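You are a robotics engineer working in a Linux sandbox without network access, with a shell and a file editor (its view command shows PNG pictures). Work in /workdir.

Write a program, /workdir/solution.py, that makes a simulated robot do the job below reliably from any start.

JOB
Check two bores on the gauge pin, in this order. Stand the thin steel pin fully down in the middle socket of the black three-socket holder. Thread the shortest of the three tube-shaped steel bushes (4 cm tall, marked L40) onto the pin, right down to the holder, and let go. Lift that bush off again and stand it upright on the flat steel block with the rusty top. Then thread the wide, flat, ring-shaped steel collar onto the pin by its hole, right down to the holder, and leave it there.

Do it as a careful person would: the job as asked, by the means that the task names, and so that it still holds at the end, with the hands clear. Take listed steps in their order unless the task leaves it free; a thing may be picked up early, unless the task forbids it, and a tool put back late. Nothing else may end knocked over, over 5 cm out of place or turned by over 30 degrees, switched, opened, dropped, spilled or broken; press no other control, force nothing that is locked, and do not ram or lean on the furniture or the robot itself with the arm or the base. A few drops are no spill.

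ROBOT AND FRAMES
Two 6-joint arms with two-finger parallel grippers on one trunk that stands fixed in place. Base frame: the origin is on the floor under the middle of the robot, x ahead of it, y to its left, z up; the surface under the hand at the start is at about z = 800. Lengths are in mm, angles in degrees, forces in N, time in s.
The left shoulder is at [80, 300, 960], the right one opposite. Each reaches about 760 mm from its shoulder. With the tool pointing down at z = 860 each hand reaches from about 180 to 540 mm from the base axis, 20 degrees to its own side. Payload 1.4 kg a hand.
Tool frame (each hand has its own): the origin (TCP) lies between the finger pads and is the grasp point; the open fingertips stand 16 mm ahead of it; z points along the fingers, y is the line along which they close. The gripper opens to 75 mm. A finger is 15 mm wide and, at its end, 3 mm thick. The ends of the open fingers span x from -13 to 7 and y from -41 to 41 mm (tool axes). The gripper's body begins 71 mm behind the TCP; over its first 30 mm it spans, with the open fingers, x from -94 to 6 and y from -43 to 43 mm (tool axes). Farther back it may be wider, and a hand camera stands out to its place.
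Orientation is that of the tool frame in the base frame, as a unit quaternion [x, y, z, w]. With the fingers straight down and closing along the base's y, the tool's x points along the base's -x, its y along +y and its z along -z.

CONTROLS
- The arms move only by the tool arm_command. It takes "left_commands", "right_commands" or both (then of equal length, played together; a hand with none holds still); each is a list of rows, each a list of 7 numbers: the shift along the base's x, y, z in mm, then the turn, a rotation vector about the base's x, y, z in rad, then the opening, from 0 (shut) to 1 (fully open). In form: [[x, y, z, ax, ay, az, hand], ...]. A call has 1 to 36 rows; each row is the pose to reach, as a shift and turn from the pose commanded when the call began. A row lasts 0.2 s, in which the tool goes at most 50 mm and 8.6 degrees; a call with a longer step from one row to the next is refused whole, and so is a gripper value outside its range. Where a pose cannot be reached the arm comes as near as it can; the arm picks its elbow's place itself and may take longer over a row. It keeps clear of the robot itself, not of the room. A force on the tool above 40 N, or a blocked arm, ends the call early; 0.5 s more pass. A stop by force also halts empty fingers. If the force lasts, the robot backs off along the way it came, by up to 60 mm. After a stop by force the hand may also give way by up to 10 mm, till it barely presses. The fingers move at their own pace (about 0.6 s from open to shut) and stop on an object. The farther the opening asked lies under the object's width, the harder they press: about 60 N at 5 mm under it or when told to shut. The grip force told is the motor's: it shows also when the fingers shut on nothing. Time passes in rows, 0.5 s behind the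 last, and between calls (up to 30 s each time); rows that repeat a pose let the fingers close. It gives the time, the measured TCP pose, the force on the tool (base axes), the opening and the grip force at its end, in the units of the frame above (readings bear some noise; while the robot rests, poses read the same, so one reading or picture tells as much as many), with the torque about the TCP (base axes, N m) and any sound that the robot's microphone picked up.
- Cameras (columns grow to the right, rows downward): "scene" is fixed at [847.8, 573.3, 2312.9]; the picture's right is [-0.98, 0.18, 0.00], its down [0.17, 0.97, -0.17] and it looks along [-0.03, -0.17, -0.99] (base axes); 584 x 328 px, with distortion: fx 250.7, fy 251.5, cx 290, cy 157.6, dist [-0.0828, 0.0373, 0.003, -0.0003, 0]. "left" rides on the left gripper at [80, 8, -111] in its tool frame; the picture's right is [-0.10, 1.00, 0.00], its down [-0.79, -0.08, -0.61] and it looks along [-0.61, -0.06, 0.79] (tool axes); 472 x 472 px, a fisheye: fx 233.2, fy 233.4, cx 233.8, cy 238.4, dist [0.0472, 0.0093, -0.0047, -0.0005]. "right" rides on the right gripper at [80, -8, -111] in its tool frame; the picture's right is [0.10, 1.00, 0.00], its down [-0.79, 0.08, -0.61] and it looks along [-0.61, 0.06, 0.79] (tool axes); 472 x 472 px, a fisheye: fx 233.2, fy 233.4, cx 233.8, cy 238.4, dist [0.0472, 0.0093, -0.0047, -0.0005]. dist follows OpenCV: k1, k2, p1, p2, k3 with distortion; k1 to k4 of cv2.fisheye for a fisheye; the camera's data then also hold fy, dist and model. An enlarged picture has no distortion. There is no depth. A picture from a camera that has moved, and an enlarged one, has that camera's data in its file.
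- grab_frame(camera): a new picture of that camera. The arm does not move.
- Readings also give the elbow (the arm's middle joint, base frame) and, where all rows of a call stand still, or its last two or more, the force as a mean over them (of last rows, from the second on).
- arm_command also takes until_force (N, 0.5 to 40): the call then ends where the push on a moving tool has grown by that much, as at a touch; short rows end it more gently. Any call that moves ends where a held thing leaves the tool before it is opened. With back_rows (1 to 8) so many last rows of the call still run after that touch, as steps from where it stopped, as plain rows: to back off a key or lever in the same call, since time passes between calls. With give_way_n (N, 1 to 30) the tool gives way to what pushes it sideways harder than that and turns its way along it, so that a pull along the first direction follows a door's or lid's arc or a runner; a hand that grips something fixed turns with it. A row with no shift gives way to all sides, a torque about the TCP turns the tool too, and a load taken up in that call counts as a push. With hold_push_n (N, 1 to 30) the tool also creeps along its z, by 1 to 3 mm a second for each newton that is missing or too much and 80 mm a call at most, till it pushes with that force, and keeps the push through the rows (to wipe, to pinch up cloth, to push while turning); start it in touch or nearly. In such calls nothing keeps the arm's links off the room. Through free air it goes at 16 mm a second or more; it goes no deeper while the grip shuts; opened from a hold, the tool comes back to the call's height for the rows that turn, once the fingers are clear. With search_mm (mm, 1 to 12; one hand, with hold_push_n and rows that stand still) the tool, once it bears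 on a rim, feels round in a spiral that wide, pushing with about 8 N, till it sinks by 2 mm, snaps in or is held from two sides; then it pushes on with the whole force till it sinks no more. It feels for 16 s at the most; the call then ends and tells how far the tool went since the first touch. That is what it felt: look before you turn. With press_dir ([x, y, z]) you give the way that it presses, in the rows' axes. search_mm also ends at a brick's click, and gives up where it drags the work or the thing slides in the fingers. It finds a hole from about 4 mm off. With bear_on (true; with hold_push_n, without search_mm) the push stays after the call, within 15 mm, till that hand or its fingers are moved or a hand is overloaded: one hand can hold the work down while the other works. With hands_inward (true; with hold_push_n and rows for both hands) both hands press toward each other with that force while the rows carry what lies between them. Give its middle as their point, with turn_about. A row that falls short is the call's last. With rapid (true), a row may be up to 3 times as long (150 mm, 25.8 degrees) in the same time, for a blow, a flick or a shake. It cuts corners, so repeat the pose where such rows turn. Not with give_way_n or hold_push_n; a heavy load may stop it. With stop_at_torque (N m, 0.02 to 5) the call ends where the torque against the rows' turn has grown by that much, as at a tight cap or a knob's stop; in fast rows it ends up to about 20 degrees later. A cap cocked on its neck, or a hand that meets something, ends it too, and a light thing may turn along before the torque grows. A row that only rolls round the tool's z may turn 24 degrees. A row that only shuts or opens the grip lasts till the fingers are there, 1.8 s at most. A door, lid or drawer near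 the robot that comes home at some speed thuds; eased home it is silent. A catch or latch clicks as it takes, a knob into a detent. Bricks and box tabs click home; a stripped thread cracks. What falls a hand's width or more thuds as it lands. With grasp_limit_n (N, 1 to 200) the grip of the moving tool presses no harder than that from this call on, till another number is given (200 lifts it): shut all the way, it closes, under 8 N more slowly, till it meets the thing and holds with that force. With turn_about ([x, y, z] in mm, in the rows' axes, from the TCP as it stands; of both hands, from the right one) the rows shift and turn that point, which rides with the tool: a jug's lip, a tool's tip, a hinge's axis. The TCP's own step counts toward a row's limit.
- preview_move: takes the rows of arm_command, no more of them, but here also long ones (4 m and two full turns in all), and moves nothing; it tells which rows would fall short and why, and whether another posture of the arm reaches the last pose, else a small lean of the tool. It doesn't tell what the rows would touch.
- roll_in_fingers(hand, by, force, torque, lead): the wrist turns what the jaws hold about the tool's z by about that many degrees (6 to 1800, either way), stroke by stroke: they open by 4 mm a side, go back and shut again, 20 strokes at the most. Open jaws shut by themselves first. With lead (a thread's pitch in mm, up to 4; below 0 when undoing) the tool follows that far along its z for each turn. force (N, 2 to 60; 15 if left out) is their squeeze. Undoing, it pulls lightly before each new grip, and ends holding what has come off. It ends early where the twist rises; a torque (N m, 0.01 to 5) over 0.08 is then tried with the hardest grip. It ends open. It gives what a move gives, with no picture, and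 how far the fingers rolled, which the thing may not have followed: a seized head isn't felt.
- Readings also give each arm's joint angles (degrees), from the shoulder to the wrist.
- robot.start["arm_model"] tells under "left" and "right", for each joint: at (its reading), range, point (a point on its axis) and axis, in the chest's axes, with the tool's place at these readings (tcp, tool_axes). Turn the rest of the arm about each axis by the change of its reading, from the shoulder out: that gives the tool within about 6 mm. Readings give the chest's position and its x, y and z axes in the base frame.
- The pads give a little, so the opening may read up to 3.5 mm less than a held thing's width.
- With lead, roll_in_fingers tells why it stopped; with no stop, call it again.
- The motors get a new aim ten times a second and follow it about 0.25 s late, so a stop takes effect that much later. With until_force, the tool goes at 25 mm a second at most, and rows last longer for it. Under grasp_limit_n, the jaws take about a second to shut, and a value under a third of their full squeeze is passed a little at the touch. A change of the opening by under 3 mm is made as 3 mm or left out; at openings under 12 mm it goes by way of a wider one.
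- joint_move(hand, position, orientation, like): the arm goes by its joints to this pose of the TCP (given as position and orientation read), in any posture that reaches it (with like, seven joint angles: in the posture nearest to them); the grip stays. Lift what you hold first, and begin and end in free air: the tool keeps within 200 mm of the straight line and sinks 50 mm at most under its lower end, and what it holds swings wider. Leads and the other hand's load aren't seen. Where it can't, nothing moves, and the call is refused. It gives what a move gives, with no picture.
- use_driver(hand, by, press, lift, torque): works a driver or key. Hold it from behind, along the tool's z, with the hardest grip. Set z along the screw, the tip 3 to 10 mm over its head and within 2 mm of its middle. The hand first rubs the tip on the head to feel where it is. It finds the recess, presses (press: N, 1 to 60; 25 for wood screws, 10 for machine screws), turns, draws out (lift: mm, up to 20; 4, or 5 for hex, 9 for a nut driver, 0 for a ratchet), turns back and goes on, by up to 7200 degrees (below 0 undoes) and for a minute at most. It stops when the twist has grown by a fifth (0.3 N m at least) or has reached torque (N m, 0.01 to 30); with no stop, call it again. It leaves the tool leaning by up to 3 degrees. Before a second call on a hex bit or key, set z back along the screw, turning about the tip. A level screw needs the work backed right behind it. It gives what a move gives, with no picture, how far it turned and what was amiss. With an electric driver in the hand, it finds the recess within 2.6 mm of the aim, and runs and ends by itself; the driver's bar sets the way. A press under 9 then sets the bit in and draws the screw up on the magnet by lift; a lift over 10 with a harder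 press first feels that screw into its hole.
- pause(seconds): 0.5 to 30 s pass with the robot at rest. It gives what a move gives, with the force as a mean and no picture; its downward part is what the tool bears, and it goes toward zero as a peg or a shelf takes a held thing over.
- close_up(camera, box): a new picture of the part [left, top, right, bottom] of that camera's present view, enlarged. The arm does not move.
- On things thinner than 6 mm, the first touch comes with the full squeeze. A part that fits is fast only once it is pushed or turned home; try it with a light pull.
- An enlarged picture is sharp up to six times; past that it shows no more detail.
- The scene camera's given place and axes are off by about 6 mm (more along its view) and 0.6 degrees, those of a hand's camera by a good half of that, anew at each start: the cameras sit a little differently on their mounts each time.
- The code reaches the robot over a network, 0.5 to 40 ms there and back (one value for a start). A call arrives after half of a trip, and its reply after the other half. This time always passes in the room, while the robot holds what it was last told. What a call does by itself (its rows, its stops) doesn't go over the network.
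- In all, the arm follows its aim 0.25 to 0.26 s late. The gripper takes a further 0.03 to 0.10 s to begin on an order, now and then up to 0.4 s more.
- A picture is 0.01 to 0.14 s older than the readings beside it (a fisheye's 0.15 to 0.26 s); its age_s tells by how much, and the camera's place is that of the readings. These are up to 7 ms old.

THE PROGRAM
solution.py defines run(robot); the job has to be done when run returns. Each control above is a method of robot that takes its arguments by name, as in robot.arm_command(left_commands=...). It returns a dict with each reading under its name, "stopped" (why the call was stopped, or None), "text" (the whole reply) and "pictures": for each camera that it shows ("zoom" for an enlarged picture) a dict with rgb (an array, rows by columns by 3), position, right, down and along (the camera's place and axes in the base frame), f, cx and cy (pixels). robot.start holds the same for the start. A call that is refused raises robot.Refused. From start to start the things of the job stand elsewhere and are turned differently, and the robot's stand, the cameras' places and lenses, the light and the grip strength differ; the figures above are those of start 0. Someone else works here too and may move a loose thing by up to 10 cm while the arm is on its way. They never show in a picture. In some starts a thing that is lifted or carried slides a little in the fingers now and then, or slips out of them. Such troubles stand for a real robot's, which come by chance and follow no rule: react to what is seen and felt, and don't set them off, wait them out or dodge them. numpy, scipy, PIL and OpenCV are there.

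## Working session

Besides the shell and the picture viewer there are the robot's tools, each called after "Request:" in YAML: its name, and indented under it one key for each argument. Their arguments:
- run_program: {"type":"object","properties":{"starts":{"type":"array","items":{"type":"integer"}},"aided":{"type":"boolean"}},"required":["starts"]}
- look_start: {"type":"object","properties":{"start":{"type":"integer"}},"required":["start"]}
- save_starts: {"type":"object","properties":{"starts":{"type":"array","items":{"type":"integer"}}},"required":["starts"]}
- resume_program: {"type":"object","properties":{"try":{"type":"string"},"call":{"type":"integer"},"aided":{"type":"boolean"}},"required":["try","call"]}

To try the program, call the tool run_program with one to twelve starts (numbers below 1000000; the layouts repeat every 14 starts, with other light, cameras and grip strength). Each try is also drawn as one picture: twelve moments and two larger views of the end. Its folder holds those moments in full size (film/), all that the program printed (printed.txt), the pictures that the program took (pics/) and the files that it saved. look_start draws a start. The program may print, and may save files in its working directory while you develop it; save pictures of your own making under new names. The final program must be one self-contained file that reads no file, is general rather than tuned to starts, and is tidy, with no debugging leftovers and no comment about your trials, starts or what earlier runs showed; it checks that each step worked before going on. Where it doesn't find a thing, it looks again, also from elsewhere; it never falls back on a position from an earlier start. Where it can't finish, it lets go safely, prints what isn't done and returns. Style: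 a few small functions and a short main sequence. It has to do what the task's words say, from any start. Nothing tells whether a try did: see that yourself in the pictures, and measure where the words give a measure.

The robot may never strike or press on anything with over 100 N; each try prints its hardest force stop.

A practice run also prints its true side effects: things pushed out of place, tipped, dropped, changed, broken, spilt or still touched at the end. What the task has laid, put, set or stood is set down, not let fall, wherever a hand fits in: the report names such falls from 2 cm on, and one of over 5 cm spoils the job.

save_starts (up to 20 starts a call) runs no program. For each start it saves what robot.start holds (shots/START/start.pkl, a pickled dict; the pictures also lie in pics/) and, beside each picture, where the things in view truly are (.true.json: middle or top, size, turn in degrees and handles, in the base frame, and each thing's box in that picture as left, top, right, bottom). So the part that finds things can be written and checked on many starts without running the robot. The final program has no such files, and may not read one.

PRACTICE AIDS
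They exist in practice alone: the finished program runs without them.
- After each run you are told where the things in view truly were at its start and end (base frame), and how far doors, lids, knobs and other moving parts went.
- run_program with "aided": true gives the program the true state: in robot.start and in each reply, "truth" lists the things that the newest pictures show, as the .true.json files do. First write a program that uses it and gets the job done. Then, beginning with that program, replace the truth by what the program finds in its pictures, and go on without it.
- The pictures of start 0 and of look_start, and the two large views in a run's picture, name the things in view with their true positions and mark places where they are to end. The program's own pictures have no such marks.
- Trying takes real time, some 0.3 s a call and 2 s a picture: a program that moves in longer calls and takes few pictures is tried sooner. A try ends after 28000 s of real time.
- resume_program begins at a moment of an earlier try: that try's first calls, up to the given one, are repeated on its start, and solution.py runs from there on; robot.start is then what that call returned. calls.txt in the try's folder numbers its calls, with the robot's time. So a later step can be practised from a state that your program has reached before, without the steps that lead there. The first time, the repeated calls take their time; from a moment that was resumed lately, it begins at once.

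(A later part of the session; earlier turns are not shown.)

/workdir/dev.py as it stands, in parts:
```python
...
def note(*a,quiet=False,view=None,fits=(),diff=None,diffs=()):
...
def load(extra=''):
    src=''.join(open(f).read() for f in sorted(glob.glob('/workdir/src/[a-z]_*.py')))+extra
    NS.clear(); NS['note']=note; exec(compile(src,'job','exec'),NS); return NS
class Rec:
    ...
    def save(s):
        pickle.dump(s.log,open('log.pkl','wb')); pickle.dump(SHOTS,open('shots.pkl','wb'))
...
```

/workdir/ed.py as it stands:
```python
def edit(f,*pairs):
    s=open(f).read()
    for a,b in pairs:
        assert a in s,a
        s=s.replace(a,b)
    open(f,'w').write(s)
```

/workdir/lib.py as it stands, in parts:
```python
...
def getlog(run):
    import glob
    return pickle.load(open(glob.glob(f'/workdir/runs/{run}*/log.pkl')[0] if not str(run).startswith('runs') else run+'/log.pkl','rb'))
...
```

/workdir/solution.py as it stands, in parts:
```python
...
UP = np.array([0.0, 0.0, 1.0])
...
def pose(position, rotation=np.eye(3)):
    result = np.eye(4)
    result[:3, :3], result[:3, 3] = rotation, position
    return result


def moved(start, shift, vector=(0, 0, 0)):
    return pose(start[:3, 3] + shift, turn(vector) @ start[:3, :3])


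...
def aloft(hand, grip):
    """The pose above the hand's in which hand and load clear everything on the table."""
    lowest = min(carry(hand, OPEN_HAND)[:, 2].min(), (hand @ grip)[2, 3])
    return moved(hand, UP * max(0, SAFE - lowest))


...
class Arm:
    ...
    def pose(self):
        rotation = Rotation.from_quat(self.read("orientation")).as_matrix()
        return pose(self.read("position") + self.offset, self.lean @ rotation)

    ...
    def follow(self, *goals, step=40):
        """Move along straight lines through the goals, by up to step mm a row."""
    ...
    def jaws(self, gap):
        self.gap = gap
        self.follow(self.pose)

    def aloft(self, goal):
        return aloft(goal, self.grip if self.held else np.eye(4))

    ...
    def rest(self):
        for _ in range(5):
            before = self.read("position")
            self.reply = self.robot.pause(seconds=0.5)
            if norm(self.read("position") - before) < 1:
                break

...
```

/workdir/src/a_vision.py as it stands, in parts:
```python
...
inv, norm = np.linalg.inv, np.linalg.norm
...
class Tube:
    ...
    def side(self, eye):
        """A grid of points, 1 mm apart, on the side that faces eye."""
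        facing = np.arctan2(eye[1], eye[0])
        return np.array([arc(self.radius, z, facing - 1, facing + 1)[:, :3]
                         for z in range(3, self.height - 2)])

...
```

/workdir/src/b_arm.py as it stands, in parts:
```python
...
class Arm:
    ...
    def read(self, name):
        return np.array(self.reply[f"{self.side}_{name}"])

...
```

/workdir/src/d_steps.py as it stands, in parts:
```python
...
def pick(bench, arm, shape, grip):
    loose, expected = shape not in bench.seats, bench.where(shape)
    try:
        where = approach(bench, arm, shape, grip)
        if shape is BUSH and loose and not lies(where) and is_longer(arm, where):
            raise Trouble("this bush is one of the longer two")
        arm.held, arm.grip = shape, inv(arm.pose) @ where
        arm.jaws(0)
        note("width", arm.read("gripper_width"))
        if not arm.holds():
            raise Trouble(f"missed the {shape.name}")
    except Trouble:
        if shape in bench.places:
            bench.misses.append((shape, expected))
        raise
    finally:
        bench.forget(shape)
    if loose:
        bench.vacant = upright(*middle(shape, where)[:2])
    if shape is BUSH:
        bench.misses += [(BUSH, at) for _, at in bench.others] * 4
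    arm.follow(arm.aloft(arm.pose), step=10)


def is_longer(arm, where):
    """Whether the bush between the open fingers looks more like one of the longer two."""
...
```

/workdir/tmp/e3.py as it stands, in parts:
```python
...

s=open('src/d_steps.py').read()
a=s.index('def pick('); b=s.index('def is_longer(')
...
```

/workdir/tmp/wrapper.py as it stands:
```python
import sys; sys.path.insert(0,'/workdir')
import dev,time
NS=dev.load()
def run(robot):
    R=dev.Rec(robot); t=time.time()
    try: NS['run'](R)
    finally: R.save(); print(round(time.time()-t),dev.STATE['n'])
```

Request:
run_program:
  starts: [50,51]

```text
start 50: the program ran to its end; ended at 255 s after 239 calls; force stops 0; side effects: none; picture: runs/022_start50/film.png
truly, at the start (base frame, mm): gauge pin middle [557.0, 298.0, 830.0], turned 126.0 degrees; middle pin socket top [480.0, 122.0, 806.0], turned -90.0 degrees; steel bush middle [551.0, 18.0, 820.0], turned -105.0 degrees; front middle pallet nest top [1523.0, 865.0, 820.0], turned -90.0 degrees; flat steel block middle [621.0, 142.0, 817.0], turned -100.0 degrees; steel collar middle [444.0, -54.0, 811.0], turned 82.0 degrees; steel bush middle [665.0, -183.0, 830.0], turned -84.0 degrees; field meter middle [700.0, -313.0, 821.0], turned -90.0 degrees; steel bush middle [700.0, -103.0, 825.0], turned -92.0 degrees; wire brush middle [790.0, -198.0, 820.0], turned -88.0 degrees; pin holder middle [480.0, 122.0, 815.0], turned -90.0 degrees; demagnetiser switch middle [839.0, -344.0, 836.0], turned to -22.0 degrees (shut -22.0, open 22.0)
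truly, at the end (base frame, mm): gauge pin middle [463.0, 130.0, 836.0], turned 103.0 degrees; middle pin socket top [463.0, 130.0, 806.0], turned -91.0 degrees; steel bush middle [621.0, 143.0, 855.0], turned -111.0 degrees; front middle pallet nest top [1523.0, 865.0, 820.0], turned -90.0 degrees; flat steel block middle [621.0, 142.0, 817.0], turned -100.0 degrees; steel collar middle [464.0, 130.0, 841.0], turned 54.0 degrees; pin holder middle [463.0, 130.0, 815.0], turned -91.0 degrees
truly, parts that move: demagnetiser switch turns from -22 (shut) to 22 (open) degrees: -22 at the start, -22 to -22 on the way, -22 at the end; field meter on key slides from 0 (shut) to 2 (open) mm: -0 at the start, -0 to -0 on the way, -0 at the end; tare key slides from 0 (shut) to 2 (open) mm: -0 at the start, -0 to -0 on the way, -0 at the end
Done.

start 51: the program ran to its end; ended at 254 s after 212 calls; force stops 0; side effects: none; picture: runs/022_start51/film.png
truly, at the start (base frame, mm): gauge pin middle [453.0, 156.0, 830.0], turned -3.0 degrees; middle pin socket top [419.0, 70.0, 806.0], turned -90.0 degrees; steel bush middle [516.0, -88.0, 820.0], turned 50.0 degrees; front middle pallet nest top [1523.0, 915.0, 820.0], turned -90.0 degrees; flat steel block middle [569.0, 71.0, 817.0], turned 85.0 degrees; steel collar middle [429.0, -204.0, 811.0], turned -91.0 degrees; field meter on key middle [588.0, -403.0, 841.0], slid to -0.0 (shut 0.0, open 2.0); steel bush middle [604.0, -235.0, 830.0], turned -84.0 degrees; flanged stub middle [604.0, 240.0, 822.0], turned -90.0 degrees; pin holder middle [419.0, 70.0, 815.0], turned -90.0 degrees; field meter middle [639.0, -365.0, 821.0], turned -90.0 degrees; steel bush middle [639.0,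 -155.0, 825.0], turned -92.0 degrees; wire brush middle [729.0, -250.0, 820.0], turned -88.0 degrees; tare key middle [692.0, 58.0, 850.0], slid to -0.0 (shut 0.0, open 2.0); height gauge middle [640.0, -620.0, 1047.0], turned -90.0 degrees; grease tin middle [729.0, -55.0, 817.0], turned -90.0 degrees
truly, at the end (base frame, mm): gauge pin middle [401.0, 81.0, 836.0], turned -51.0 degrees; middle pin socket top [401.0, 81.0, 806.0], turned -87.0 degrees; steel bush middle [571.0, 71.0, 855.0], turned 66.0 degrees; front middle pallet nest top [1523.0, 915.0, 820.0], turned -90.0 degrees; flat steel block middle [569.0, 71.0, 817.0], turned 85.0 degrees; steel collar middle [399.0, 80.0, 841.0], turned -27.0 degrees; field meter on key middle [588.0, -403.0, 841.0], slid to -0.0 (shut 0.0, open 2.0); pin holder middle [401.0, 81.0, 815.0], turned -87.0 degrees; flanged stub middle [604.0, 240.0, 822.0], turned -90.0 degrees; steel bush middle [604.0, -235.0, 830.0], turned -84.0 degrees; field meter middle [639.0, -365.0, 821.0], turned -90.0 degrees
truly, parts that move: field meter on key slides from 0 (shut) to 2 (open) mm: -0 at the start, -0 to -0 on the way, -0 at the end; tare key slides from 0 (shut) to 2 (open) mm: -0 at the start, -0 to -0 on the way, -0 at the end; demagnetiser switch turns from -22 (shut) to 22 (open) degrees: -22 at the start, -22 to -22 on the way, -22 at the end
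Done.
```

```bash
cd /workdir; cp solution.py tmp/solution_v1.py; cp tmp/wrapper.py solution.py; for r in 021_start46 021_start49 020_start43 020_start48; do echo $r; awk '/seat pin/{exit} {print}' runs/$r/notes.txt | grep -B3 -A100 -m1 " dip " | cut -c1-100; done
```

```text
021_start46
[59 62s] lower [-0.33  2.7   3.52] [-7.58  5.94] [-2.4  2.  -0.6]
[61 64s] look [0.78 0.69] d[-0.9 -0.9  0.3] r[-0.1 -0.1 -0.1] d[-0.   0.   0.2] r[-0.1 -0.1 -0. ]
[61 64s] lower [-1.11  3.44  0.31] [-7.38  5.74] [-2.6  1.6 -1.3]
[61 64s] dip [ 1.48 -2.    1.01] [-2.6  1.6 -1.3]
[63 65s] look [0.79] d[-0.8 -0.7  0.3] r[ 0.1  0.1 -0.2]
[63 65s] dip [ 2.09 -1.25  0.8 ] [ 2.4 -1.5  0.7]
[65 67s] look [0.78] d[-0.3  0.7  0.1] r[ 0.  -0.1  0.1]
[65 67s] dip [ 0.84  0.36 -2.73] [ 4.1 -3.4 -0.7]
[67 69s] look [0.78] d[-2.1  1.6  0.8] r[-0.5  0.5 -0.1]
[67 69s] sink [ 0.1  -0.59 -4.13] [-1.06 -0.19] [-4.5  4.8 -0.7]
[69 71s] look [0.79] d[-0.4 -0.   0.1] r[-0.   0.1  0.1]
[69 71s] sink [ 0.02 -0.64 -6.6 ] [-0.34 -0.24] [-3.4  3.1 -1. ]
[71 72s] look [0.77] d[-0.   0.1 -0.2] r[ 0.  -0.1  0. ]
[71 72s] sink [  0.03  -0.6  -10.9 ] [ 0.4  -0.04] [-1.5  0.5  0.3]
[73 74s] look [0.76] d[ 0.4 -0.7 -0.1] r[-0.1 -0.2 -0. ]
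[73 74s] sink [  0.27  -0.61 -18.08] [0.27 0.05] [0.2 0.  0.2]
[75 76s] look [0.74] d[-0.2 -0.5  0.2] r[ 0.3 -0.  -0.1]
[75 76s] sink [  0.27  -0.57 -24.1 ] [0.   0.53] [ 1.3 -0.7  0.1]
021_start49
[53 69s] lower [-0.62  0.2   9.2 ] [-8.39  5.87] [-0.4  0.6  1. ]
[55 70s] look [0.76 0.74] d[ 0.1 -0.2 -0. ] r[ 0. -0. -0.] d[-0.3  0.1  0. ] r[-0.1  0.1 -0. ]
[55 70s] lower [-0.53 -0.05  0.02] [-8.17  5.94] [0.2 0.2 0.7]
[55 70s] dip [4.1  0.36 0.72] [0.2 0.2 0.7]
[57 72s] look [0.78] d[ 0.8 -0.1  0. ] r[ 0.  -0.1  0.1]
[57 72s] dip [4.   0.36 0.38] [ 1.1 -0.2  0.6]
[59 73s] look [0.77] d[-0.   0.3 -0.1] r[ 0.1  0.1 -0. ]
[59 73s] dip [3.79 0.33 0.37] [ 3.1 -2.3 -0.2]
[61 75s] look [0.75] d[-1.8  1.7  0.2] r[-0.1 -0.  -0.2]
[61 75s] dip [ 0.61  0.31 -2.69] [ 3.7 -1.9  0.4]
[63 77s] look [0.8] d[-6.1  3.3 -0.3] r[ 0.4  0.6 -0.5]
[63 77s] sink [ 0.18 -0.5  -5.33] [-0.21  0.4 ] [-6.5  3.6 -1. ]
[65 79s] look [0.8] d[0.2 0.1 0.3] r[-0.1 -0.4  0. ]
[65 79s] sink [ 0.14 -0.18 -9.44] [ 0.45 -0.15] [-4.1  2.7 -1. ]
[67 80s] look [0.8] d[0.9 0.  0. ] r[-0.1 -0.1 -0.1]
[67 80s] sink [  0.16  -0.41 -12.37] [ 0.31 -0.05] [ 0.3 -1.   0.1]
[69 82s] look [0.79] d[-0.2 -0.6  0.1] r[ 0.1  0.  -0. ]
[69 82s] sink [  0.26  -0.36 -17.21] [-0.01 -0.12] [0.6 0.8 1.3]
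[71 84s] look [0.78] d[ 0.2 -0.1 -0.2] r[-0.  -0.   0.1]
[71 84s] sink [  0.1   -0.41 -23.71] [-0.25  0.09] [0.8 0.4 1. ]
020_start43
[59 74s] lower [-0.41  0.48  6.  ] [-9.37  0.61] [0.3 1.6 0. ] [0. 0. 0.]
[61 75s] look [0.8  0.71] d[ 0.3 -0.1  0.1] r[ 0.  -0.1  0. ] d[ 0.3  0.  -0.2] r[0.  0.1 0. ]
[61 75s] lower [-0.24 -0.32  0.46] [-9.56  0.61] [1.  1.1 0.9] [-0.01  0.35  0.51]
[61 75s] dip [4.27 0.33 1.16] [1.  1.1 0.9] [ 2.14 -2.96 -1.26]
[63 77s] look [0.81] d[-0.3 -0.5  0. ] r[-0.1  0.   0. ]
[63 77s] dip [ 3.18  0.75 -0.15] [ 3.1 -0.6  1.2] [-0.23 -1.4  -0.66]
[65 78s] look [0.81] d[-1.1  0.8 -0. ] r[ 0.  0. -0.]
[65 78s] dip [ 1.03  0.05 -2.68] [ 3.6 -0.9  0.6] [-0.78 -2.02  1.24]
[67 81s] look [0.83] d[-3.2  0.1 -0.5] r[-0.2  0.3 -0. ]
[67 81s] sink [ 0.7  -0.24 -5.82] [-0.98 -0.37] [-4.2  0.7 -1.9] [ 2.81 -1.89  1.8 ]
[69 83s] look [0.84] d[ 0.3  0.2 -0.1] r[-0.1  0.   0.1]
[69 83s] sink [ 0.51 -0.21 -9.05] [0.27 0.09] [-2.8  2.5 -1. ] [ 2.31 -2.39  1.11]
[71 85s] look [0.84] d[ 0.1 -0.3 -0.3] r[ 0.  -0.1 -0.1]
[71 85s] sink [  0.71  -0.2  -12.27] [ 0.5  -0.02] [ 0.5 -0.3  1.5] [ 1.7  -2.06 -1.39]
[73 86s] look [0.82] d[-0.3 -0.6  0.1] r[ 0.1 -0.  -0.1]
[73 86s] sink [  0.7   -0.19 -18.49] [0.04 0.28] [-0.4 -0.8  0.9] [ 2.05 -1.64 -1.29]
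[75 88s] look [0.81] d[-0.4 -0.4 -0.2] r[-0.  -0.1 -0. ]
[75 88s] sink [  0.66  -0.18 -24.53] [-0.01  0.35] [0.1 0.5 1.5] [ 2.53 -1.51 -1.09]
020_start48
[64 77s] lower [-0.71  0.01  3.38] [-8.45  4.5 ] [0.5 0.1 0.9] [0. 0. 0.]
[66 78s] look [0.74 0.74] d[ 1.2 -0.2 -0.3] r[-0.3 -0.2 -0.3] d[ 0.4 -0.2 -0.2] r[0.1 0.1 0. ]
[66 78s] lower [ 0.99 -0.62 -0.3 ] [-8.9   4.29] [ 2.2 -0.9  2. ] [-1.35  0.35 -0.15]
[66 78s] dip [5.66 0.13 0.4 ] [ 2.2 -0.9  2. ] [ 0.78 -1.9  -2.35]
[68 80s] look [0.75] d[ 0.5 -0.3 -0.4] r[ 0.2  0.1 -0.1]
[68 80s] dip [5.82 0.14 0.51] [ 3.3 -1.1  2.9] [-2.82  0.33 -2.65]
[70 81s] look [0.75] d[ 0.1 -0.   0.1] r[ 0.2 -0.1  0.3]
[70 81s] dip [5.94 0.14 0.43] [ 2.4 -2.4  1.7] [-5.83  2.15 -3.25]
[72 83s] look [0.74] d[-0.   0.1 -0.3] r[0. 0. 0.]
[72 83s] dip [4.03 0.09 0.15] [ 4.9 -1.2  0.5] [-7.44  2.99 -3.35]
[74 85s] look [0.74] d[-1.8  1.1 -0. ] r[-0.1 -0.  -0.1]
[74 85s] dip [ 0.82  0.28 -2.65] [ 3.9 -1.9 -0.1] [-6.35  2.5  -1.25]
[76 87s] look [0.79] d[-8.3  5.   3.6] r[-0.3  0.6 -0.6]
[76 87s] sink [  0.05  -0.26 -11.51] [ 0.2  -0.95] [-4.4  1.3 -2. ] [ 1.04 -2.16  0.91]
[78 89s] look [0.8] d[-0.2 -0.4 -0.1] r[ 0.  -0.  -0.1]
[78 89s] sink [  0.04  -0.35 -14.35] [ 0.33 -0.36] [0.9 0.1 0.6] [ 0.99 -1.46 -0.16]
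[80 91s] look [0.79] d[ 0.   0.  -0.1] r[-0.  -0.1 -0. ]
[80 91s] sink [  0.4   -0.42 -19.28] [ 0.03 -0.06] [ 0.3 -0.5  0.8] [ 0.76 -1.51 -1.14]
[82 92s] look [0.78] d[-0.1 -0.3 -0.1] r[ 0.1 -0.1 -0.1]
[82 92s] sink [  0.19  -0.37 -23.82] [-0.01 -0.  ] [-0.3  0.1  0.8] [ 1.14 -1.17 -2.26]
```

```bash
cd /workdir; cat > tmp/t35.py <<'E'
import sys,glob,re; sys.path.insert(0,'/workdir')
import dev,lib; globals().update(dev.load())
for d in sorted(glob.glob('runs/02[01]*')):
    log=lib.getlog(d); L=open(d+'/notes.txt').read(); out=[]
    for n in re.findall(r'\[(\d+) \d+s\] width',L):
        n=int(n); k=log[n][1]; side=list(k)[0].split('_')[0]
        p=[np.array(log[j][2][side+'_position']) for j in (n-1,n,n+1) if side+'_position' in log[j][2]]
        q=[Rotation.from_quat(log[j][2][side+'_orientation']) for j in (n,n+1)]
        h=p[-2][:2]-[80,300 if side=='left' else -300]; h/=norm(h); dd=p[-1]-p[-2]
        out.append('%s out%5.1f side%5.1f up%3.0f rot%4.1f'%(side[0],dd[:2]@h,np.cross(np.r_[h,0],dd)[2],dd[2],np.degrees((q[1]*q[0].inv()).magnitude())))
    print(d[5:],' | '.join(out))
    print('   ',re.findall(r"'holder': (\[[^\]]*\])",L))
E
python tmp/t35.py
```

```text
020_start42 l out  0.1 side  0.3 up 86 rot 1.2 | l out -4.1 side  0.5 up 82 rot 1.6 | l out -8.3 side -0.6 up 42 rot 3.4 | l out-11.1 side  0.8 up 60 rot 5.0
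    ['[431.0, 120.0]', '[421.0, 124.0]', '[422.0, 124.0]', '[417.0, 126.0]', '[417.0, 126.0]']
020_start43 l out -5.7 side  1.0 up 77 rot 2.5 | r out-10.6 side -0.3 up 71 rot 3.9 | r out-12.1 side -0.6 up 33 rot 4.4 | r out-11.4 side -1.1 up 74 rot 4.0
    ['[385.0, 145.0]', '[381.0, 145.0]', '[381.0, 145.0]', '[373.0, 135.0]']
020_start47 l out -3.9 side -0.6 up 82 rot 2.0 | r out -6.2 side -0.1 up 74 rot 3.0 | l out -7.8 side -0.1 up 47 rot 3.2 | r out -4.2 side -0.6 up 84 rot 2.2
    ['[377.0, 55.0]', '[372.0, 59.0]', '[372.0, 59.0]', '[367.0, 64.0]']
020_start48 l out -2.9 side -0.6 up 74 rot 2.2 | r out-13.8 side  0.3 up 59 rot 5.1 | r out-12.0 side  0.3 up 60 rot 4.7 | l out -6.7 side -0.4 up 48 rot 2.9 | r out -8.3 side -0.5 up 81 rot 3.1
    ['[436.0, 95.0]', '[428.0, 98.0]', '[428.0, 98.0]', '[428.0, 98.0]', '[425.0, 101.0]']
021_start46 l out -4.4 side -0.6 up 82 rot 2.0 | r out -6.3 side -0.1 up 80 rot 2.6 | l out-11.8 side  0.2 up 44 rot 3.6 | r out -4.9 side -1.0 up 80 rot 2.2
    ['[371.0, 24.0]', '[369.0, 25.0]', '[369.0, 26.0]', '[364.0, 31.0]']
021_start49 l out -6.3 side -0.0 up 71 rot 3.0 | r out-10.4 side -0.4 up 62 rot 4.2 | r out-12.4 side  0.4 up 35 rot 4.7 | r out -6.6 side  0.4 up 82 rot 2.2
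    ['[420.0, 47.0]', '[420.0, 47.0]', '[415.0, 52.0]', '[415.0, 52.0]', '[407.0, 44.0]']
```

```bash
cd /workdir; python - <<'E'
from ed import edit
edit('src/d_steps.py',('''    arm.follow(arm.aloft(arm.pose), step=10)


def is_longer''','''    start = arm.pose
    for rise in () if loose else (4, 9, 15, 22, 30, 38):  # short steps keep the bore off the pin
        arm.follow(moved(start, UP * rise), step=5)
        note("rise", arm.pose[:3, 3] - start[:3, 3])
    arm.follow(arm.aloft(arm.pose), step=10)


def is_longer'''))
E
cat > tmp/wrapper_drop.py <<'E'
import sys; sys.path.insert(0,'/workdir')
import dev,time,numpy as np
NS=dev.load()
real=NS['put']; todo=[]
def put(bench,arm,base,height):
    if arm.held in todo:
        todo.remove(arm.held)
        rng=np.random.default_rng(int(abs(arm.read('position')[0])*10))
        v=arm.pose[:3,1]*-0.35+np.cross(arm.pose[:3,1],[0,0,1])*rng.uniform(-.5,.5)
        if arm.held is NS['BUSH']: v=v/np.linalg.norm(v)*0.85
        arm.follow(NS['moved'](arm.pose,[0,0,-45],v)); arm.jaws(75); arm.rest()
        raise NS['Trouble']('test drop')
    real(bench,arm,base,height)
NS['put']=put
def run(robot):
    todo[:]=[NS['PIN'],NS['BUSH']]; NS['STEPS'][2:]=[]
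    R=dev.Rec(robot); t=time.time()
    try: NS['run'](R)
    finally: R.save(); print(round(time.time()-t),dev.STATE['n'])
E
cp tmp/wrapper_drop.py solution.py
```

```text
(no output)
```

Request:
run_program:
  starts: [46,47]

```text
start 46: the program ran to its end; ended at 262 s after 233 calls; force stops 0; side effects: none; picture: runs/023_start46/film.png
truly, at the start (base frame, mm): gauge pin middle [390.0, 141.0, 830.0], turned 141.0 degrees; middle pin socket top [358.0, 20.0, 806.0], turned -90.0 degrees; steel bush middle [410.0, -190.0, 820.0], turned 115.0 degrees; front middle pallet nest top [1473.0, 865.0, 820.0], turned -90.0 degrees; flat steel block middle [540.0, 28.0, 817.0], turned 112.0 degrees; steel collar middle [362.0, -95.0, 811.0], turned 103.0 degrees; steel bush middle [543.0, -285.0, 830.0], turned -84.0 degrees; flanged stub middle [543.0, 190.0, 822.0], turned -90.0 degrees; steel bush middle [578.0, -205.0, 825.0], turned -92.0 degrees; field meter middle [578.0, -415.0, 821.0], turned -90.0 degrees; wire brush middle [668.0, -300.0, 820.0], turned -88.0 degrees; pin holder middle [358.0, 20.0, 815.0], turned -90.0 degrees; grease tin middle [668.0, -105.0, 817.0], turned -90.0 degrees; tare key middle [631.0, 8.0, 850.0], slid to -0.0 (shut 0.0, open 2.0); demagnetiser switch middle [789.0, -344.0, 836.0], turned to -22.0 degrees (shut -22.0, open 22.0); height gauge middle [590.0, -670.0, 1047.0], turned -90.0 degrees
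truly, at the end (base frame, mm): gauge pin middle [444.0, 144.0, 809.0], turned 110.0 degrees; middle pin socket top [383.0, 18.0, 806.0], turned -83.0 degrees; steel bush middle [410.0, -190.0, 820.0], turned 115.0 degrees; front middle pallet nest top [1473.0, 865.0, 820.0], turned -90.0 degrees; flat steel block middle [540.0, 28.0, 817.0], turned 112.0 degrees; steel collar middle [362.0, -95.0, 811.0], turned 103.0 degrees; field meter on key middle [527.0, -453.0, 841.0], slid to -0.0 (shut 0.0, open 2.0); flanged stub middle [543.0, 190.0, 822.0], turned -90.0 degrees; steel bush middle [543.0, -285.0, 830.0], turned -84.0 degrees; field meter middle [578.0, -415.0, 821.0], turned -90.0 degrees; pin holder middle [383.0, 18.0, 815.0], turned -83.0 degrees; steel bush middle [578.0, -205.0, 825.0], turned -92.0 degrees; gauge on button middle [531.0, -688.0, 1093.0], slid to -0.0 (shut 0.0, open 4.0); gauge probe middle [565.0, -670.0, 1055.0], slid to 0.0 (shut 0.0, open 105.0)
truly, parts that move: tare key slides from 0 (shut) to 2 (open) mm: -0 at the start, -0 to -0 on the way, -0 at the end; demagnetiser switch turns from -22 (shut) to 22 (open) degrees: -22 at the start, -22 to -22 on the way, -22 at the end; gauge probe slides from 0 (shut) to 105 (open) mm: 0 at the start, 0 to 0 on the way, 0 at the end; field meter on key slides from 0 (shut) to 2 (open) mm: -0 at the start, -0 to -0 on the way, -0 at the end; gauge on button slides from 0 (shut) to 4 (open) mm: -0 at the start, -0 to -0 on the way, -0 at the end
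Trouble: test drop
Trouble: the pin doesn't go down its socket
Trouble: the pin doesn't go down its socket
Trouble: the pin doesn't go down its socket
Trouble: lost sight of the holder
Trouble: lost sight of the holder
Not done: stand the pin in the middle socket; thread the L40 bush onto the pin
698 233

start 47: the program ran to its end; ended at 247 s after 196 calls; force stops 0; side effects: none; picture: runs/023_start47/film.png
truly, at the start (base frame, mm): gauge pin middle [471.0, 229.0, 830.0], turned 108.0 degrees; middle pin socket top [380.0, 46.0, 806.0], turned -90.0 degrees; steel bush middle [456.0, -27.0, 820.0], turned 50.0 degrees; front middle pallet nest top [1423.0, 815.0, 820.0], turned -90.0 degrees; flat steel block middle [483.0, 77.0, 817.0], turned -44.0 degrees; steel collar middle [404.0, -105.0, 811.0], turned 5.0 degrees; steel bush middle [565.0, -259.0, 830.0], turned -84.0 degrees; flanged stub middle [565.0, 216.0, 822.0], turned -90.0 degrees; field meter middle [600.0, -389.0, 821.0], turned -90.0 degrees; steel bush middle [600.0, -179.0, 825.0], turned -92.0 degrees; pin holder middle [380.0, 46.0, 815.0], turned -90.0 degrees; wire brush middle [690.0, -274.0, 820.0], turned -88.0 degrees; demagnetiser switch middle [739.0, -394.0, 836.0], turned to -22.0 degrees (shut -22.0, open 22.0); tare key middle [653.0, 34.0, 850.0], slid to -0.0 (shut 0.0, open 2.0); grease tin middle [690.0, -79.0, 817.0], turned -90.0 degrees; parts scale middle [783.0, 106.0, 834.0], turned -90.0 degrees
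truly, at the end (base frame, mm): gauge pin middle [384.0, 49.0, 836.0], turned -153.0 degrees; middle pin socket top [384.0, 49.0, 806.0], turned -90.0 degrees; steel bush middle [385.0, 50.0, 850.0], turned 74.0 degrees; front middle pallet nest top [1423.0, 815.0, 820.0], turned -90.0 degrees; flat steel block middle [483.0, 77.0, 817.0], turned -44.0 degrees; steel collar middle [404.0, -105.0, 811.0], turned 5.0 degrees; steel bush middle [565.0, -259.0, 830.0], turned -84.0 degrees; field meter middle [600.0, -389.0, 821.0], turned -90.0 degrees; flanged stub middle [565.0, 216.0, 822.0], turned -90.0 degrees; pin holder middle [384.0, 49.0, 815.0], turned -90.0 degrees; gauge zero button middle [481.0, -702.0, 1093.0], slid to -0.0 (shut 0.0, open 4.0); gauge probe middle [515.0, -720.0, 1055.0], slid to 0.0 (shut 0.0, open 105.0); gauge on button middle [481.0, -738.0, 1093.0], slid to -0.0 (shut 0.0, open 4.0); height gauge middle [540.0, -720.0, 1047.0], turned -90.0 degrees
truly, parts that move: demagnetiser switch turns from -22 (shut) to 22 (open) degrees: -22 at the start, -22 to -22 on the way, -22 at the end; tare key slides from 0 (shut) to 2 (open) mm: -0 at the start, -0 to -0 on the way, -0 at the end; gauge probe slides from 0 (shut) to 105 (open) mm: 0 at the start, 0 to 0 on the way, 0 at the end; field meter on key slides from 0 (shut) to 2 (open) mm: -0 at the start, -0 to -0 on the way, -0 at the end; gauge zero button slides from 0 (shut) to 4 (open) mm: -0 at the start, -0 to -0 on the way, -0 at the end; gauge on button slides from 0 (shut) to 4 (open) mm: -0 at the start, -0 to -0 on the way, -0 at the end
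Trouble: test drop
Trouble: test drop
Done.
653 196
```

```bash
cd /workdir; grep -v " look " runs/023_start47/notes.txt | cut -c1-170 | awk '/lower/{c++; if(c%2) next} {print}'
```

```text
[14 12s] survey {'holder': [377.0, 55.0], 'block': [480.0, 85.0], 'collar': [399.0, -98.0], 'pin': [463.0, 235.0], 'bush L40': [451.0, -22.0], "stub's flange": [562.0, 22
[14 12s] plan pin left 1.80 pitch 10.00
[17 27s] spot pin 0.84 d[ 6.3 -5.8 -2.9] r[0.4 1.1 3.3]
[27 36s] grasp error [-0.5   0.14 -1.53]
[28 38s] width 16.0
[32 45s] TROUBLE test drop
[46 57s] fallen 0.53 18.41 0.99 [468. 197. 807.] 87.00
[46 57s] fallen 0.48 0.14 0.04 [507.  62. 811.] 45.00
[46 57s] fallen 0.59 0.19 0.00 [451. 115. 807.] 46.00
[46 57s] fallen 0.58 0.19 0.00 [451. 115. 808.] 47.00
[46 57s] fallen 0.52 14.63 1.00 [467. 186. 810.] 87.00
[46 57s] fallen 0.40 1.67 0.00 [589. 227. 808.] 82.00
[46 57s] fallen 0.40 0.54 0.01 [466.  90. 810.] 82.00
[46 57s] fallen 0.64 143.35 1.00 [468. 191. 812.] 88.00
[46 57s] fallen 0.64 146.00 1.00 [468. 191. 811.] 88.00
[46 57s] fallen 0.45 0.70 0.07 [472. 106. 810.] 128.00
[46 57s] fallen 0.47 8.67 1.00 [467. 177. 812.] 88.00
[46 57s] fallen 0.44 1.45 0.01 [471.  68. 812.] 111.00
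[46 57s] fallen 0.41 1.51 0.01 [468.  67. 812.] 106.00
[46 57s] fallen 0.54 0.73 0.07 [472. 106. 813.] 136.00
[46 57s] fallen 0.47 1.45 0.21 [508.  81. 816.] 171.00
[46 57s] survey {'holder': [377.0, 55.0], 'block': [481.0, 87.0], 'pin': [467.0, 161.0, 'lying'], 'collar': [399.0, -98.0], 'bush L40': [451.0, -22.0], "stub's flange": [
[46 57s] plan pin left 10.60 pitch -50.00
[50 76s] spot pin 0.53 d[ 2.9 -9.3 -2. ] r[-0.3 -4.   0.6]
[60 86s] grasp error [ 0.07  0.72 -0.51]
[61 87s] width 15.7
[63 90s] grip 0.78 d[0.3 0.2 0. ] r[ 0.1 -0.   0.4]
[66 95s] spot holder 0.45 d[-2.9  3.4  1.8] r[-0.2  0.6 -1.3]
[67 95s] grip 0.76 d[ 0.2 -0.1  0. ] r[-0.1 -0.2  0. ]
[70 98s] lower [ 4.53  0.15 65.72] [7.72 5.88] [0.3 0.  0.9]
[74 101s] lower [-0.9   4.18 43.6 ] [8.95 6.1 ] [ 0.3 -1.3 -0.6]
[78 104s] lower [ 0.29 -1.04 22.74] [8.6  5.86] [-0.1  1.  -0.3]
[82 107s] lower [ 0.04 -0.18  5.6 ] [9.11 4.61] [0.2 1.3 1.2]
[84 108s] dip [ 3.5  -0.14  0.88] [ 0.7 -2.1 -0.2]
[86 110s] dip [ 1.67 -0.39  0.39] [-0.3 -4.5 -0.1]
[88 111s] dip [ 0.32 -0.1  -2.37] [-0.5 -2.4 -1.6]
[90 113s] sink [-0.12 -0.31 -5.69] [0.51 1.88] [0.4 1.  0.3]
[92 115s] sink [ -0.43  -0.04 -12.01] [ 1.9  -1.34] [-1.5  5.8 -0.1]
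[94 117s] sink [  0.16  -0.34 -16.87] [-2.45  0.56] [ 0.2 -0.4  0.6]
[96 118s] sink [ -0.01  -0.09 -18.97] [-1.61 -0.26] [-0.6  3.4 -0.1]
[98 120s] sink [ -0.54  -0.44 -22.66] [0.71 0.18] [-1.5  4.4  0.5]
[100 121s] sink [ -0.33  -0.13 -22.82] [ 0.77 -0.44] [-1.2  4.4  1.3]
[102 122s] sink [  0.32  -0.41 -22.95] [-1.86 -0.08] [-0.2 -0.5  2.4]
[104 124s] sink [  0.34  -0.27 -22.93] [-1.52 -0.44] [-1.6  1.7  2. ]
[108 128s] seat pin 0.59 d[-0.9 -0.6  3.6] r[-0.7 -0.  -0.5]
[117 140s] survey {'block': [480.0, 85.0], 'holder': [381.0, 58.0], 'collar': [399.0, -98.0], 'bush L40': [451.0, -22.0], "stub's flange": [563.0, 225.0]} [[595.0, -178.0
[117 140s] plan bush L40 right 2.70 pitch 20.00
[120 153s] spot bush L40 0.74 d[ 2.  -4.4 -2.1] r[ 0.3  1.9 -3.1]
[128 161s] grasp error [-0.42 -0.03  0.27]
[129 161s] lengths [0.94 0.8  0.76]
[130 163s] width 39.0
[134 170s] TROUBLE test drop
[148 185s] fallen 0.47 0.79 0.00 [382.   9. 821.] 1.00
[148 185s] fallen 0.46 0.78 0.00 [382.   9. 820.] 3.00
[148 185s] fallen 0.56 0.57 0.00 [510.  73. 839.] 46.00
[148 185s] fallen 0.43 0.46 0.00 [491.  78. 813.] 54.00
[148 185s] fallen 0.44 0.89 0.00 [474.  80. 817.] 106.00
[148 185s] fallen 0.41 0.69 0.95 [490. -34. 818.] 146.00
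[148 185s] fallen 0.41 0.77 0.94 [491. -35. 817.] 157.00
[148 185s] fallen 0.56 0.11 0.00 [534.  38. 819.] 136.00
[148 185s] fallen 0.56 0.23 0.28 [520.  24. 818.] 135.00
[148 185s] fallen 0.40 0.61 0.00 [397. -87. 816.] 139.00
[148 185s] fallen 0.40 5.38 0.00 [441.  90. 822.] 135.00
[148 185s] fallen 0.42 1.13 0.00 [489.  75. 819.] 141.00
[148 185s] survey {'block': [480.0, 85.0], 'holder': [381.0, 58.0], 'collar': [399.0, -98.0], 'bush L40': [489.0, -39.0], "stub's flange": [562.0, 225.0]} [[595.0, -179.0
[148 185s] plan bush L40 right 2.70 pitch 25.00
[151 201s] spot bush L40 0.71 d[-1.5  1.5  0.5] r[-0.4  0.3 -2.7]
[161 211s] grasp error [ 0.    0.36 -0.77]
[162 211s] lengths [0.94 0.8  0.76]
[163 213s] width 39.4
[165 216s] grip 0.90 d[1.7 1.7 0.4] r[ 0.1 -0.5 -4.3]
[168 219s] spot holder 0.85 d[-2.7 -4.7  1.6] r[-0.6  0.7 -1.3]
[169 219s] grip 0.87 d[ 0.  0. -0.] r[-0.  -0.   1.2]
[170 219s] lower [ 2.1  -0.52 64.64] [-0.58 -0.19] [ 4.   3.1 -2.5]
[174 224s] lower [ 2.63  0.81 59.05] [-0.67 -0.56] [ 0.  -1.7 -0.8]
[178 227s] lower [-0.1   0.17 41.29] [0.2  0.12] [ 0.7  0.1 -0.2]
[182 230s] lower [-0.42  0.45 31.79] [ 0.14 -0.06] [ 1.3  2.1 -0.2]
[186 233s] lower [-0.61  0.02  9.48] [ 0.15 -0.09] [ 0.5  0.5 -0.4]
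[192 239s] seat bush L40 0.73 d[ 0.7  1.4 -0.2] r[ 0.4 -0.5  0.3]
```

```bash
cd /workdir; cut -c1-150 runs/023_start46/notes.txt | sed -n '1,200p' | awk '/TROUBLE/{t++} t>=1&&t<2{print} t>=2&&!/look|lower/{print}'
```

```text
[33 46s] TROUBLE test drop
[48 58s] fallen 0.41 1.20 0.68 [258. 409. 810.] 37.00
[48 58s] fallen 0.40 0.46 0.00 [366.  83. 808.] 0.00
[48 58s] fallen 0.41 1.09 0.67 [260. 408. 812.] 32.00
[48 58s] fallen 0.55 0.79 0.76 [258. 409. 809.] 47.00
[48 58s] fallen 0.41 4.43 0.00 [315. 143. 809.] 89.00
[48 58s] fallen 0.45 3.10 0.00 [386.  63. 808.] 90.00
[48 58s] fallen 0.41 2.94 0.02 [315. 155. 807.] 90.00
[48 58s] fallen 0.42 1.12 0.16 [315. 207. 809.] 90.00
[48 58s] fallen 0.43 3.09 0.00 [386.  63. 809.] 92.00
[48 58s] fallen 0.41 4.23 0.00 [315. 136. 807.] 91.00
[48 58s] fallen 0.55 128.91 0.90 [382. 161. 807.] 141.00
[48 58s] fallen 0.50 35.29 0.91 [383. 163. 807.] 135.00
[48 58s] survey {'holder': [371.0, 24.0], 'block': [550.0, 25.0], 'bush L40': [422.0, -189.0], 'collar': [373.0, -94.0], 'pin': [405.0, 143.0, 'lying'
[48 58s] plan pin left 15.70 pitch -50.00
[51 74s] spot pin 0.72 d[-0.6 -3.7 -1.7] r[-4.1  3.8 -2. ]
[54 79s] look [0.79] d[-1.8  0.5  0.5] r[-0.1 -0.2  0.2]
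[56 80s] look [0.84] d[ 0.5 -0.7 -1.3] r[-0.2 -0.3  0.1]
[56 80s] grasp error [-0.57  0.52  1.5 ]
[57 81s] width 15.7
[59 84s] grip 0.73 d[ -6.1  -0.3 -13. ] r[10.2 10.9 -4.4]
[63 92s] spot holder 0.63 d[4.  6.3 7.1] r[ 2.  -0.4 -1. ]
[64 92s] grip 0.80 d[-0.6 -0.4 -2.7] r[-0.6  0.8 -0. ]
[65 92s] look [0.67 0.7 ] d[-0.1  0.1 -0.3] r[ 0.1  0.1 -0. ] d[ 1.   0.5 -1.5] r[ 0.7 -1.1  0. ]
[65 92s] lower [ 3.62 -2.46 57.23] [7.64 8.62] [-0.4  1.1 -1.1]
[67 95s] look [0.62 0.7 ] d[-1.   0.4 -0.7] r[0.2 1.5 0. ] d[ 0.2 -0.1 -0.2] r[-0.1 -0.2  0.1]
[67 95s] lower [-2.85  0.72 46.34] [6.33 5.99] [-1.2  4.2 -1.1]
[69 96s] look [0.6  0.73] d[1.  1.5 0.2] r[-0.2  0.3  0.2] d[ 0.2 -0.3  0. ] r[-0.2 -0.1  0.2]
[69 96s] lower [-0.22 -0.94 38.51] [6.57 5.65] [-3.   3.8 -1.4]
[71 98s] look [0.67 0.75] d[-0.2 -0.6 -0.3] r[-0.3 -0.2 -0.1] d[0.  0.1 0.2] r[ 0.1 -0.   0. ]
[71 98s] lower [ 2.68 -2.14 30.49] [7.59 6.27] [ 0.2 -0.7 -0.4]
[73 100s] look [0.67 0.72] d[-0.6  0.  -0. ] r[ 0.1 -0.2  0. ] d[-0.1  0.1  0.1] r[ 0.1  0.1 -0. ]
[73 100s] lower [ 0.32  1.1  19.63] [8.33 6.04] [-0.1 -1.3  0.4]
[75 101s] look [0.67 0.75] d[-1.5 -1.  -0. ] r[ 0.1  0.2 -0.2] d[ 2.6 -1.  -0.5] r[-1.3 -2.9 -2.9]
[75 101s] lower [ 4.   -1.48 11.2 ] [5.47 7.24] [ 1.  -0.6  0.6]
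[77 102s] look [0.69 0.76] d[ 1.2  0.3 -0.1] r[-0.2  0.1  0.1] d[-0.2  0.2  0.4] r[ 0.1  0.3 -0. ]
[77 102s] lower [-3.57  2.6   4.45] [7.95 5.69] [-3.6  4.3 -1.9]
[79 104s] look [0.65 0.76] d[-0.7  1.3 -0.2] r[0.  0.9 0.1] d[-2.8  4.4 -0. ] r[ 4.2  2.7 -0.6]
[79 104s] lower [-3.11  3.9   3.49] [9.66 1.58] [-1.9  3.1 -0.7]
[81 105s] look [0.68 0.76] d[ 0.3 -0.9 -0.1] r[-0.4 -0.5  0.1] d[ 0.  -0.   0.3] r[-0. -0.  0.]
[81 105s] lower [ 1.39 -0.63 -3.1 ] [8.32 4.99] [ 2.1 -5.  -1.2]
[81 105s] dip [ 3.78 -1.22 -2.4 ] [ 2.1 -5.  -1.2]
[83 106s] look [0.67] d[-0.4  0.2 -0.2] r[ 0.2  0.5 -0. ]
[83 106s] dip [ 0.25  0.8  -2.08] [ 1.9 -4.4 -1.5]
[85 108s] look [0.58] d[-0.6 -1.2  1.1] r[ 0.7 -1.3 -0.1]
[85 108s] sink [ 1.48  0.93 -1.66] [1.96 1.86] [-0.4  1.6  0. ]
[87 110s] look [0.55] d[0.1 0.3 0.1] r[-0.2 -0.4  0. ]
[87 110s] sink [ 2.63  1.61 -1.91] [ 0.11 -0.33] [-0.8  2.9  0.1]
[89 112s] look [0.55] d[ 0.3 -0.3 -0.4] r[ 0.3 -0.5  0.1]
[89 112s] sink [ 3.58  1.82 -1.89] [0.12 0.05] [ 1.  -1.8  2.6]
[91 114s] look [0.57] d[2.7 0.2 1. ] r[-1.2 -1.4  0.4]
[91 114s] sink [ 4.05  1.76 -2.91] [ 0.58 -1.49] [-0.7 -0.7  3.8]
[93 115s] look [0.54] d[ 4.8  1.  -1.9] r[1.3 0.2 1.1]
[93 115s] sink [ 4.99  1.78 -1.62] [-2.46  0.3 ] [ 0.  -2.7  4.8]
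[95 117s] look [0.54] d[-0.3  0.3 -0.4] r[-0.2  0.7  0. ]
[95 117s] sink [ 5.23  1.84 -1.8 ] [-2.05  0.22] [-3.4  2.9  5.7]
[97 119s] look [0.54] d[ 0.7 -0.7 -0.3] r[-0.1  0.9  0.1]
[97 119s] sink [ 5.48  1.95 -1.8 ] [-1.22 -0.26] [-2.2  2.3  6.1]
[99 120s] look [0.54] d[ 0.1  0.4 -0.5] r[ 0.9 -0.1  0.2]
[99 120s] sink [ 5.91  2.3  -1.96] [-0.47  0.55] [-4.5  2.   7. ]
[99 120s] TROUBLE the pin doesn't go down its socket
[105 126s] grip 0.75 d[ 0.  -0.1  0.4] r[-0.2  0.1 -0. ]
[108 129s] spot holder 0.65 d[ 3.2 -0.7  1.7] r[ 0.  -0.9 -0.4]
[109 129s] grip 0.76 d[ 3.4  0.4 -0.6] r[ 0.3 -3.4 -0.6]
[128 143s] dip [ 4.73 -0.74 -3.25] [ 1.8 -4.8 -1.7]
[130 145s] dip [ 1.44 -0.41 -3.08] [ 2.6 -4.8 -1.1]
[132 146s] dip [-2.59  0.2  -3.43] [ 3.5 -4.  -0.9]
[134 149s] sink [ 4.43  1.72 -1.24] [1.61 2.01] [-0.2 -0.4  1.1]
[136 150s] sink [ 5.62  2.71 -2.21] [0.03 0.78] [-1.1  1.   1.6]
[138 152s] sink [ 6.63  3.11 -1.82] [-1.06 -0.79] [-2.1  4.   1.6]
[140 154s] sink [ 6.97  3.05 -1.84] [-0.98 -1.03] [-2.7  2.1  4.7]
[142 156s] sink [ 7.69  2.93 -1.94] [-0.84 -0.16] [-0.8 -2.   7. ]
[144 157s] sink [ 8.16  3.14 -2.04] [-0.75  0.6 ] [-2.9  0.9  6.3]
[146 159s] sink [ 8.67  3.2  -1.92] [-1.48 -0.12] [-4.3  3.2  8.4]
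[148 160s] sink [ 9.26  3.07 -1.79] [-1.89 -0.14] [-3.4  3.2  8.7]
[148 160s] TROUBLE the pin doesn't go down its socket
[153 165s] grip 0.71 d[-2.8 -5.1 -1.5] r[-5.1  2.4 -2.8]
[156 168s] spot holder 0.61 d[ 5.2 -0.9  2. ] r[-0.2 -0.3 -0.4]
[157 168s] grip 0.83 d[0.4 0.2 2.4] r[-0.  0.  0.]
[176 184s] dip [ 4.55  1.89 -2.1 ] [-1.5  0.9 -0.4]
[178 185s] dip [ 0.16  0.77 -2.4 ] [-2.3  1.7 -0.2]
[180 188s] sink [ 3.75 -0.55 -1.61] [1.45 1.36] [0.8 0.6 1.6]
[182 189s] sink [ 5.25 -0.12 -1.31] [-0.23 -0.06] [-2.2  5.2  2.1]
[184 191s] sink [ 5.49 -0.15 -1.27] [-0.5  -0.24] [0.2 0.7 3.9]
[186 192s] sink [ 5.85 -0.34 -1.25] [-0.82 -0.6 ] [-0.6 -0.5  6.3]
[188 194s] sink [ 6.17 -0.4  -1.23] [-0.56  0.09] [-1.4 -0.8  6.4]
[190 196s] sink [ 6.58 -0.46 -1.23] [-1.63 -0.02] [-0.8 -0.2  7.6]
[192 197s] sink [ 7.07 -0.38 -1.26] [-1.69  0.05] [-5.   3.8  7.6]
[194 199s] sink [ 7.4  -0.24 -1.24] [-1.04 -0.06] [-4.3  6.5  8.8]
[194 199s] TROUBLE the pin doesn't go down its socket
[199 204s] grip 0.73 d[-12.1  -8.5   4.6] r[-8.  12.1  1.1]
[203 215s] spot holder 0.42 d[-72.1 -17.7  13.4] r[-4.  19.9 -6.8]
[204 215s] grip 0.77 d[ 0.2 -0.1  0.1] r[-0.  -0.2 -0.1]
[207 218s] lost holder 0.21 d[-4.4 -6.9 -0.5] r[0.3 2.3 0. ]
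[207 218s] TROUBLE lost sight of the holder
[212 222s] grip 0.78 d[ -4.5 -14.9  -3. ] r[-13.6   4.6  -6.1]
[216 226s] spot holder 0.42 d[24.2 26.9 -5.9] r[ 3.4 -2.9  0.4]
[217 226s] grip 0.81 d[ 0.3  0.1 -0.2] r[ 0.1 -0.3  0.1]
[218 226s] lost holder 0.37 d[ 0.2 -1.2  4.8] r[ 1.1 -0.2  0.3]
[218 226s] TROUBLE lost sight of the holder
```

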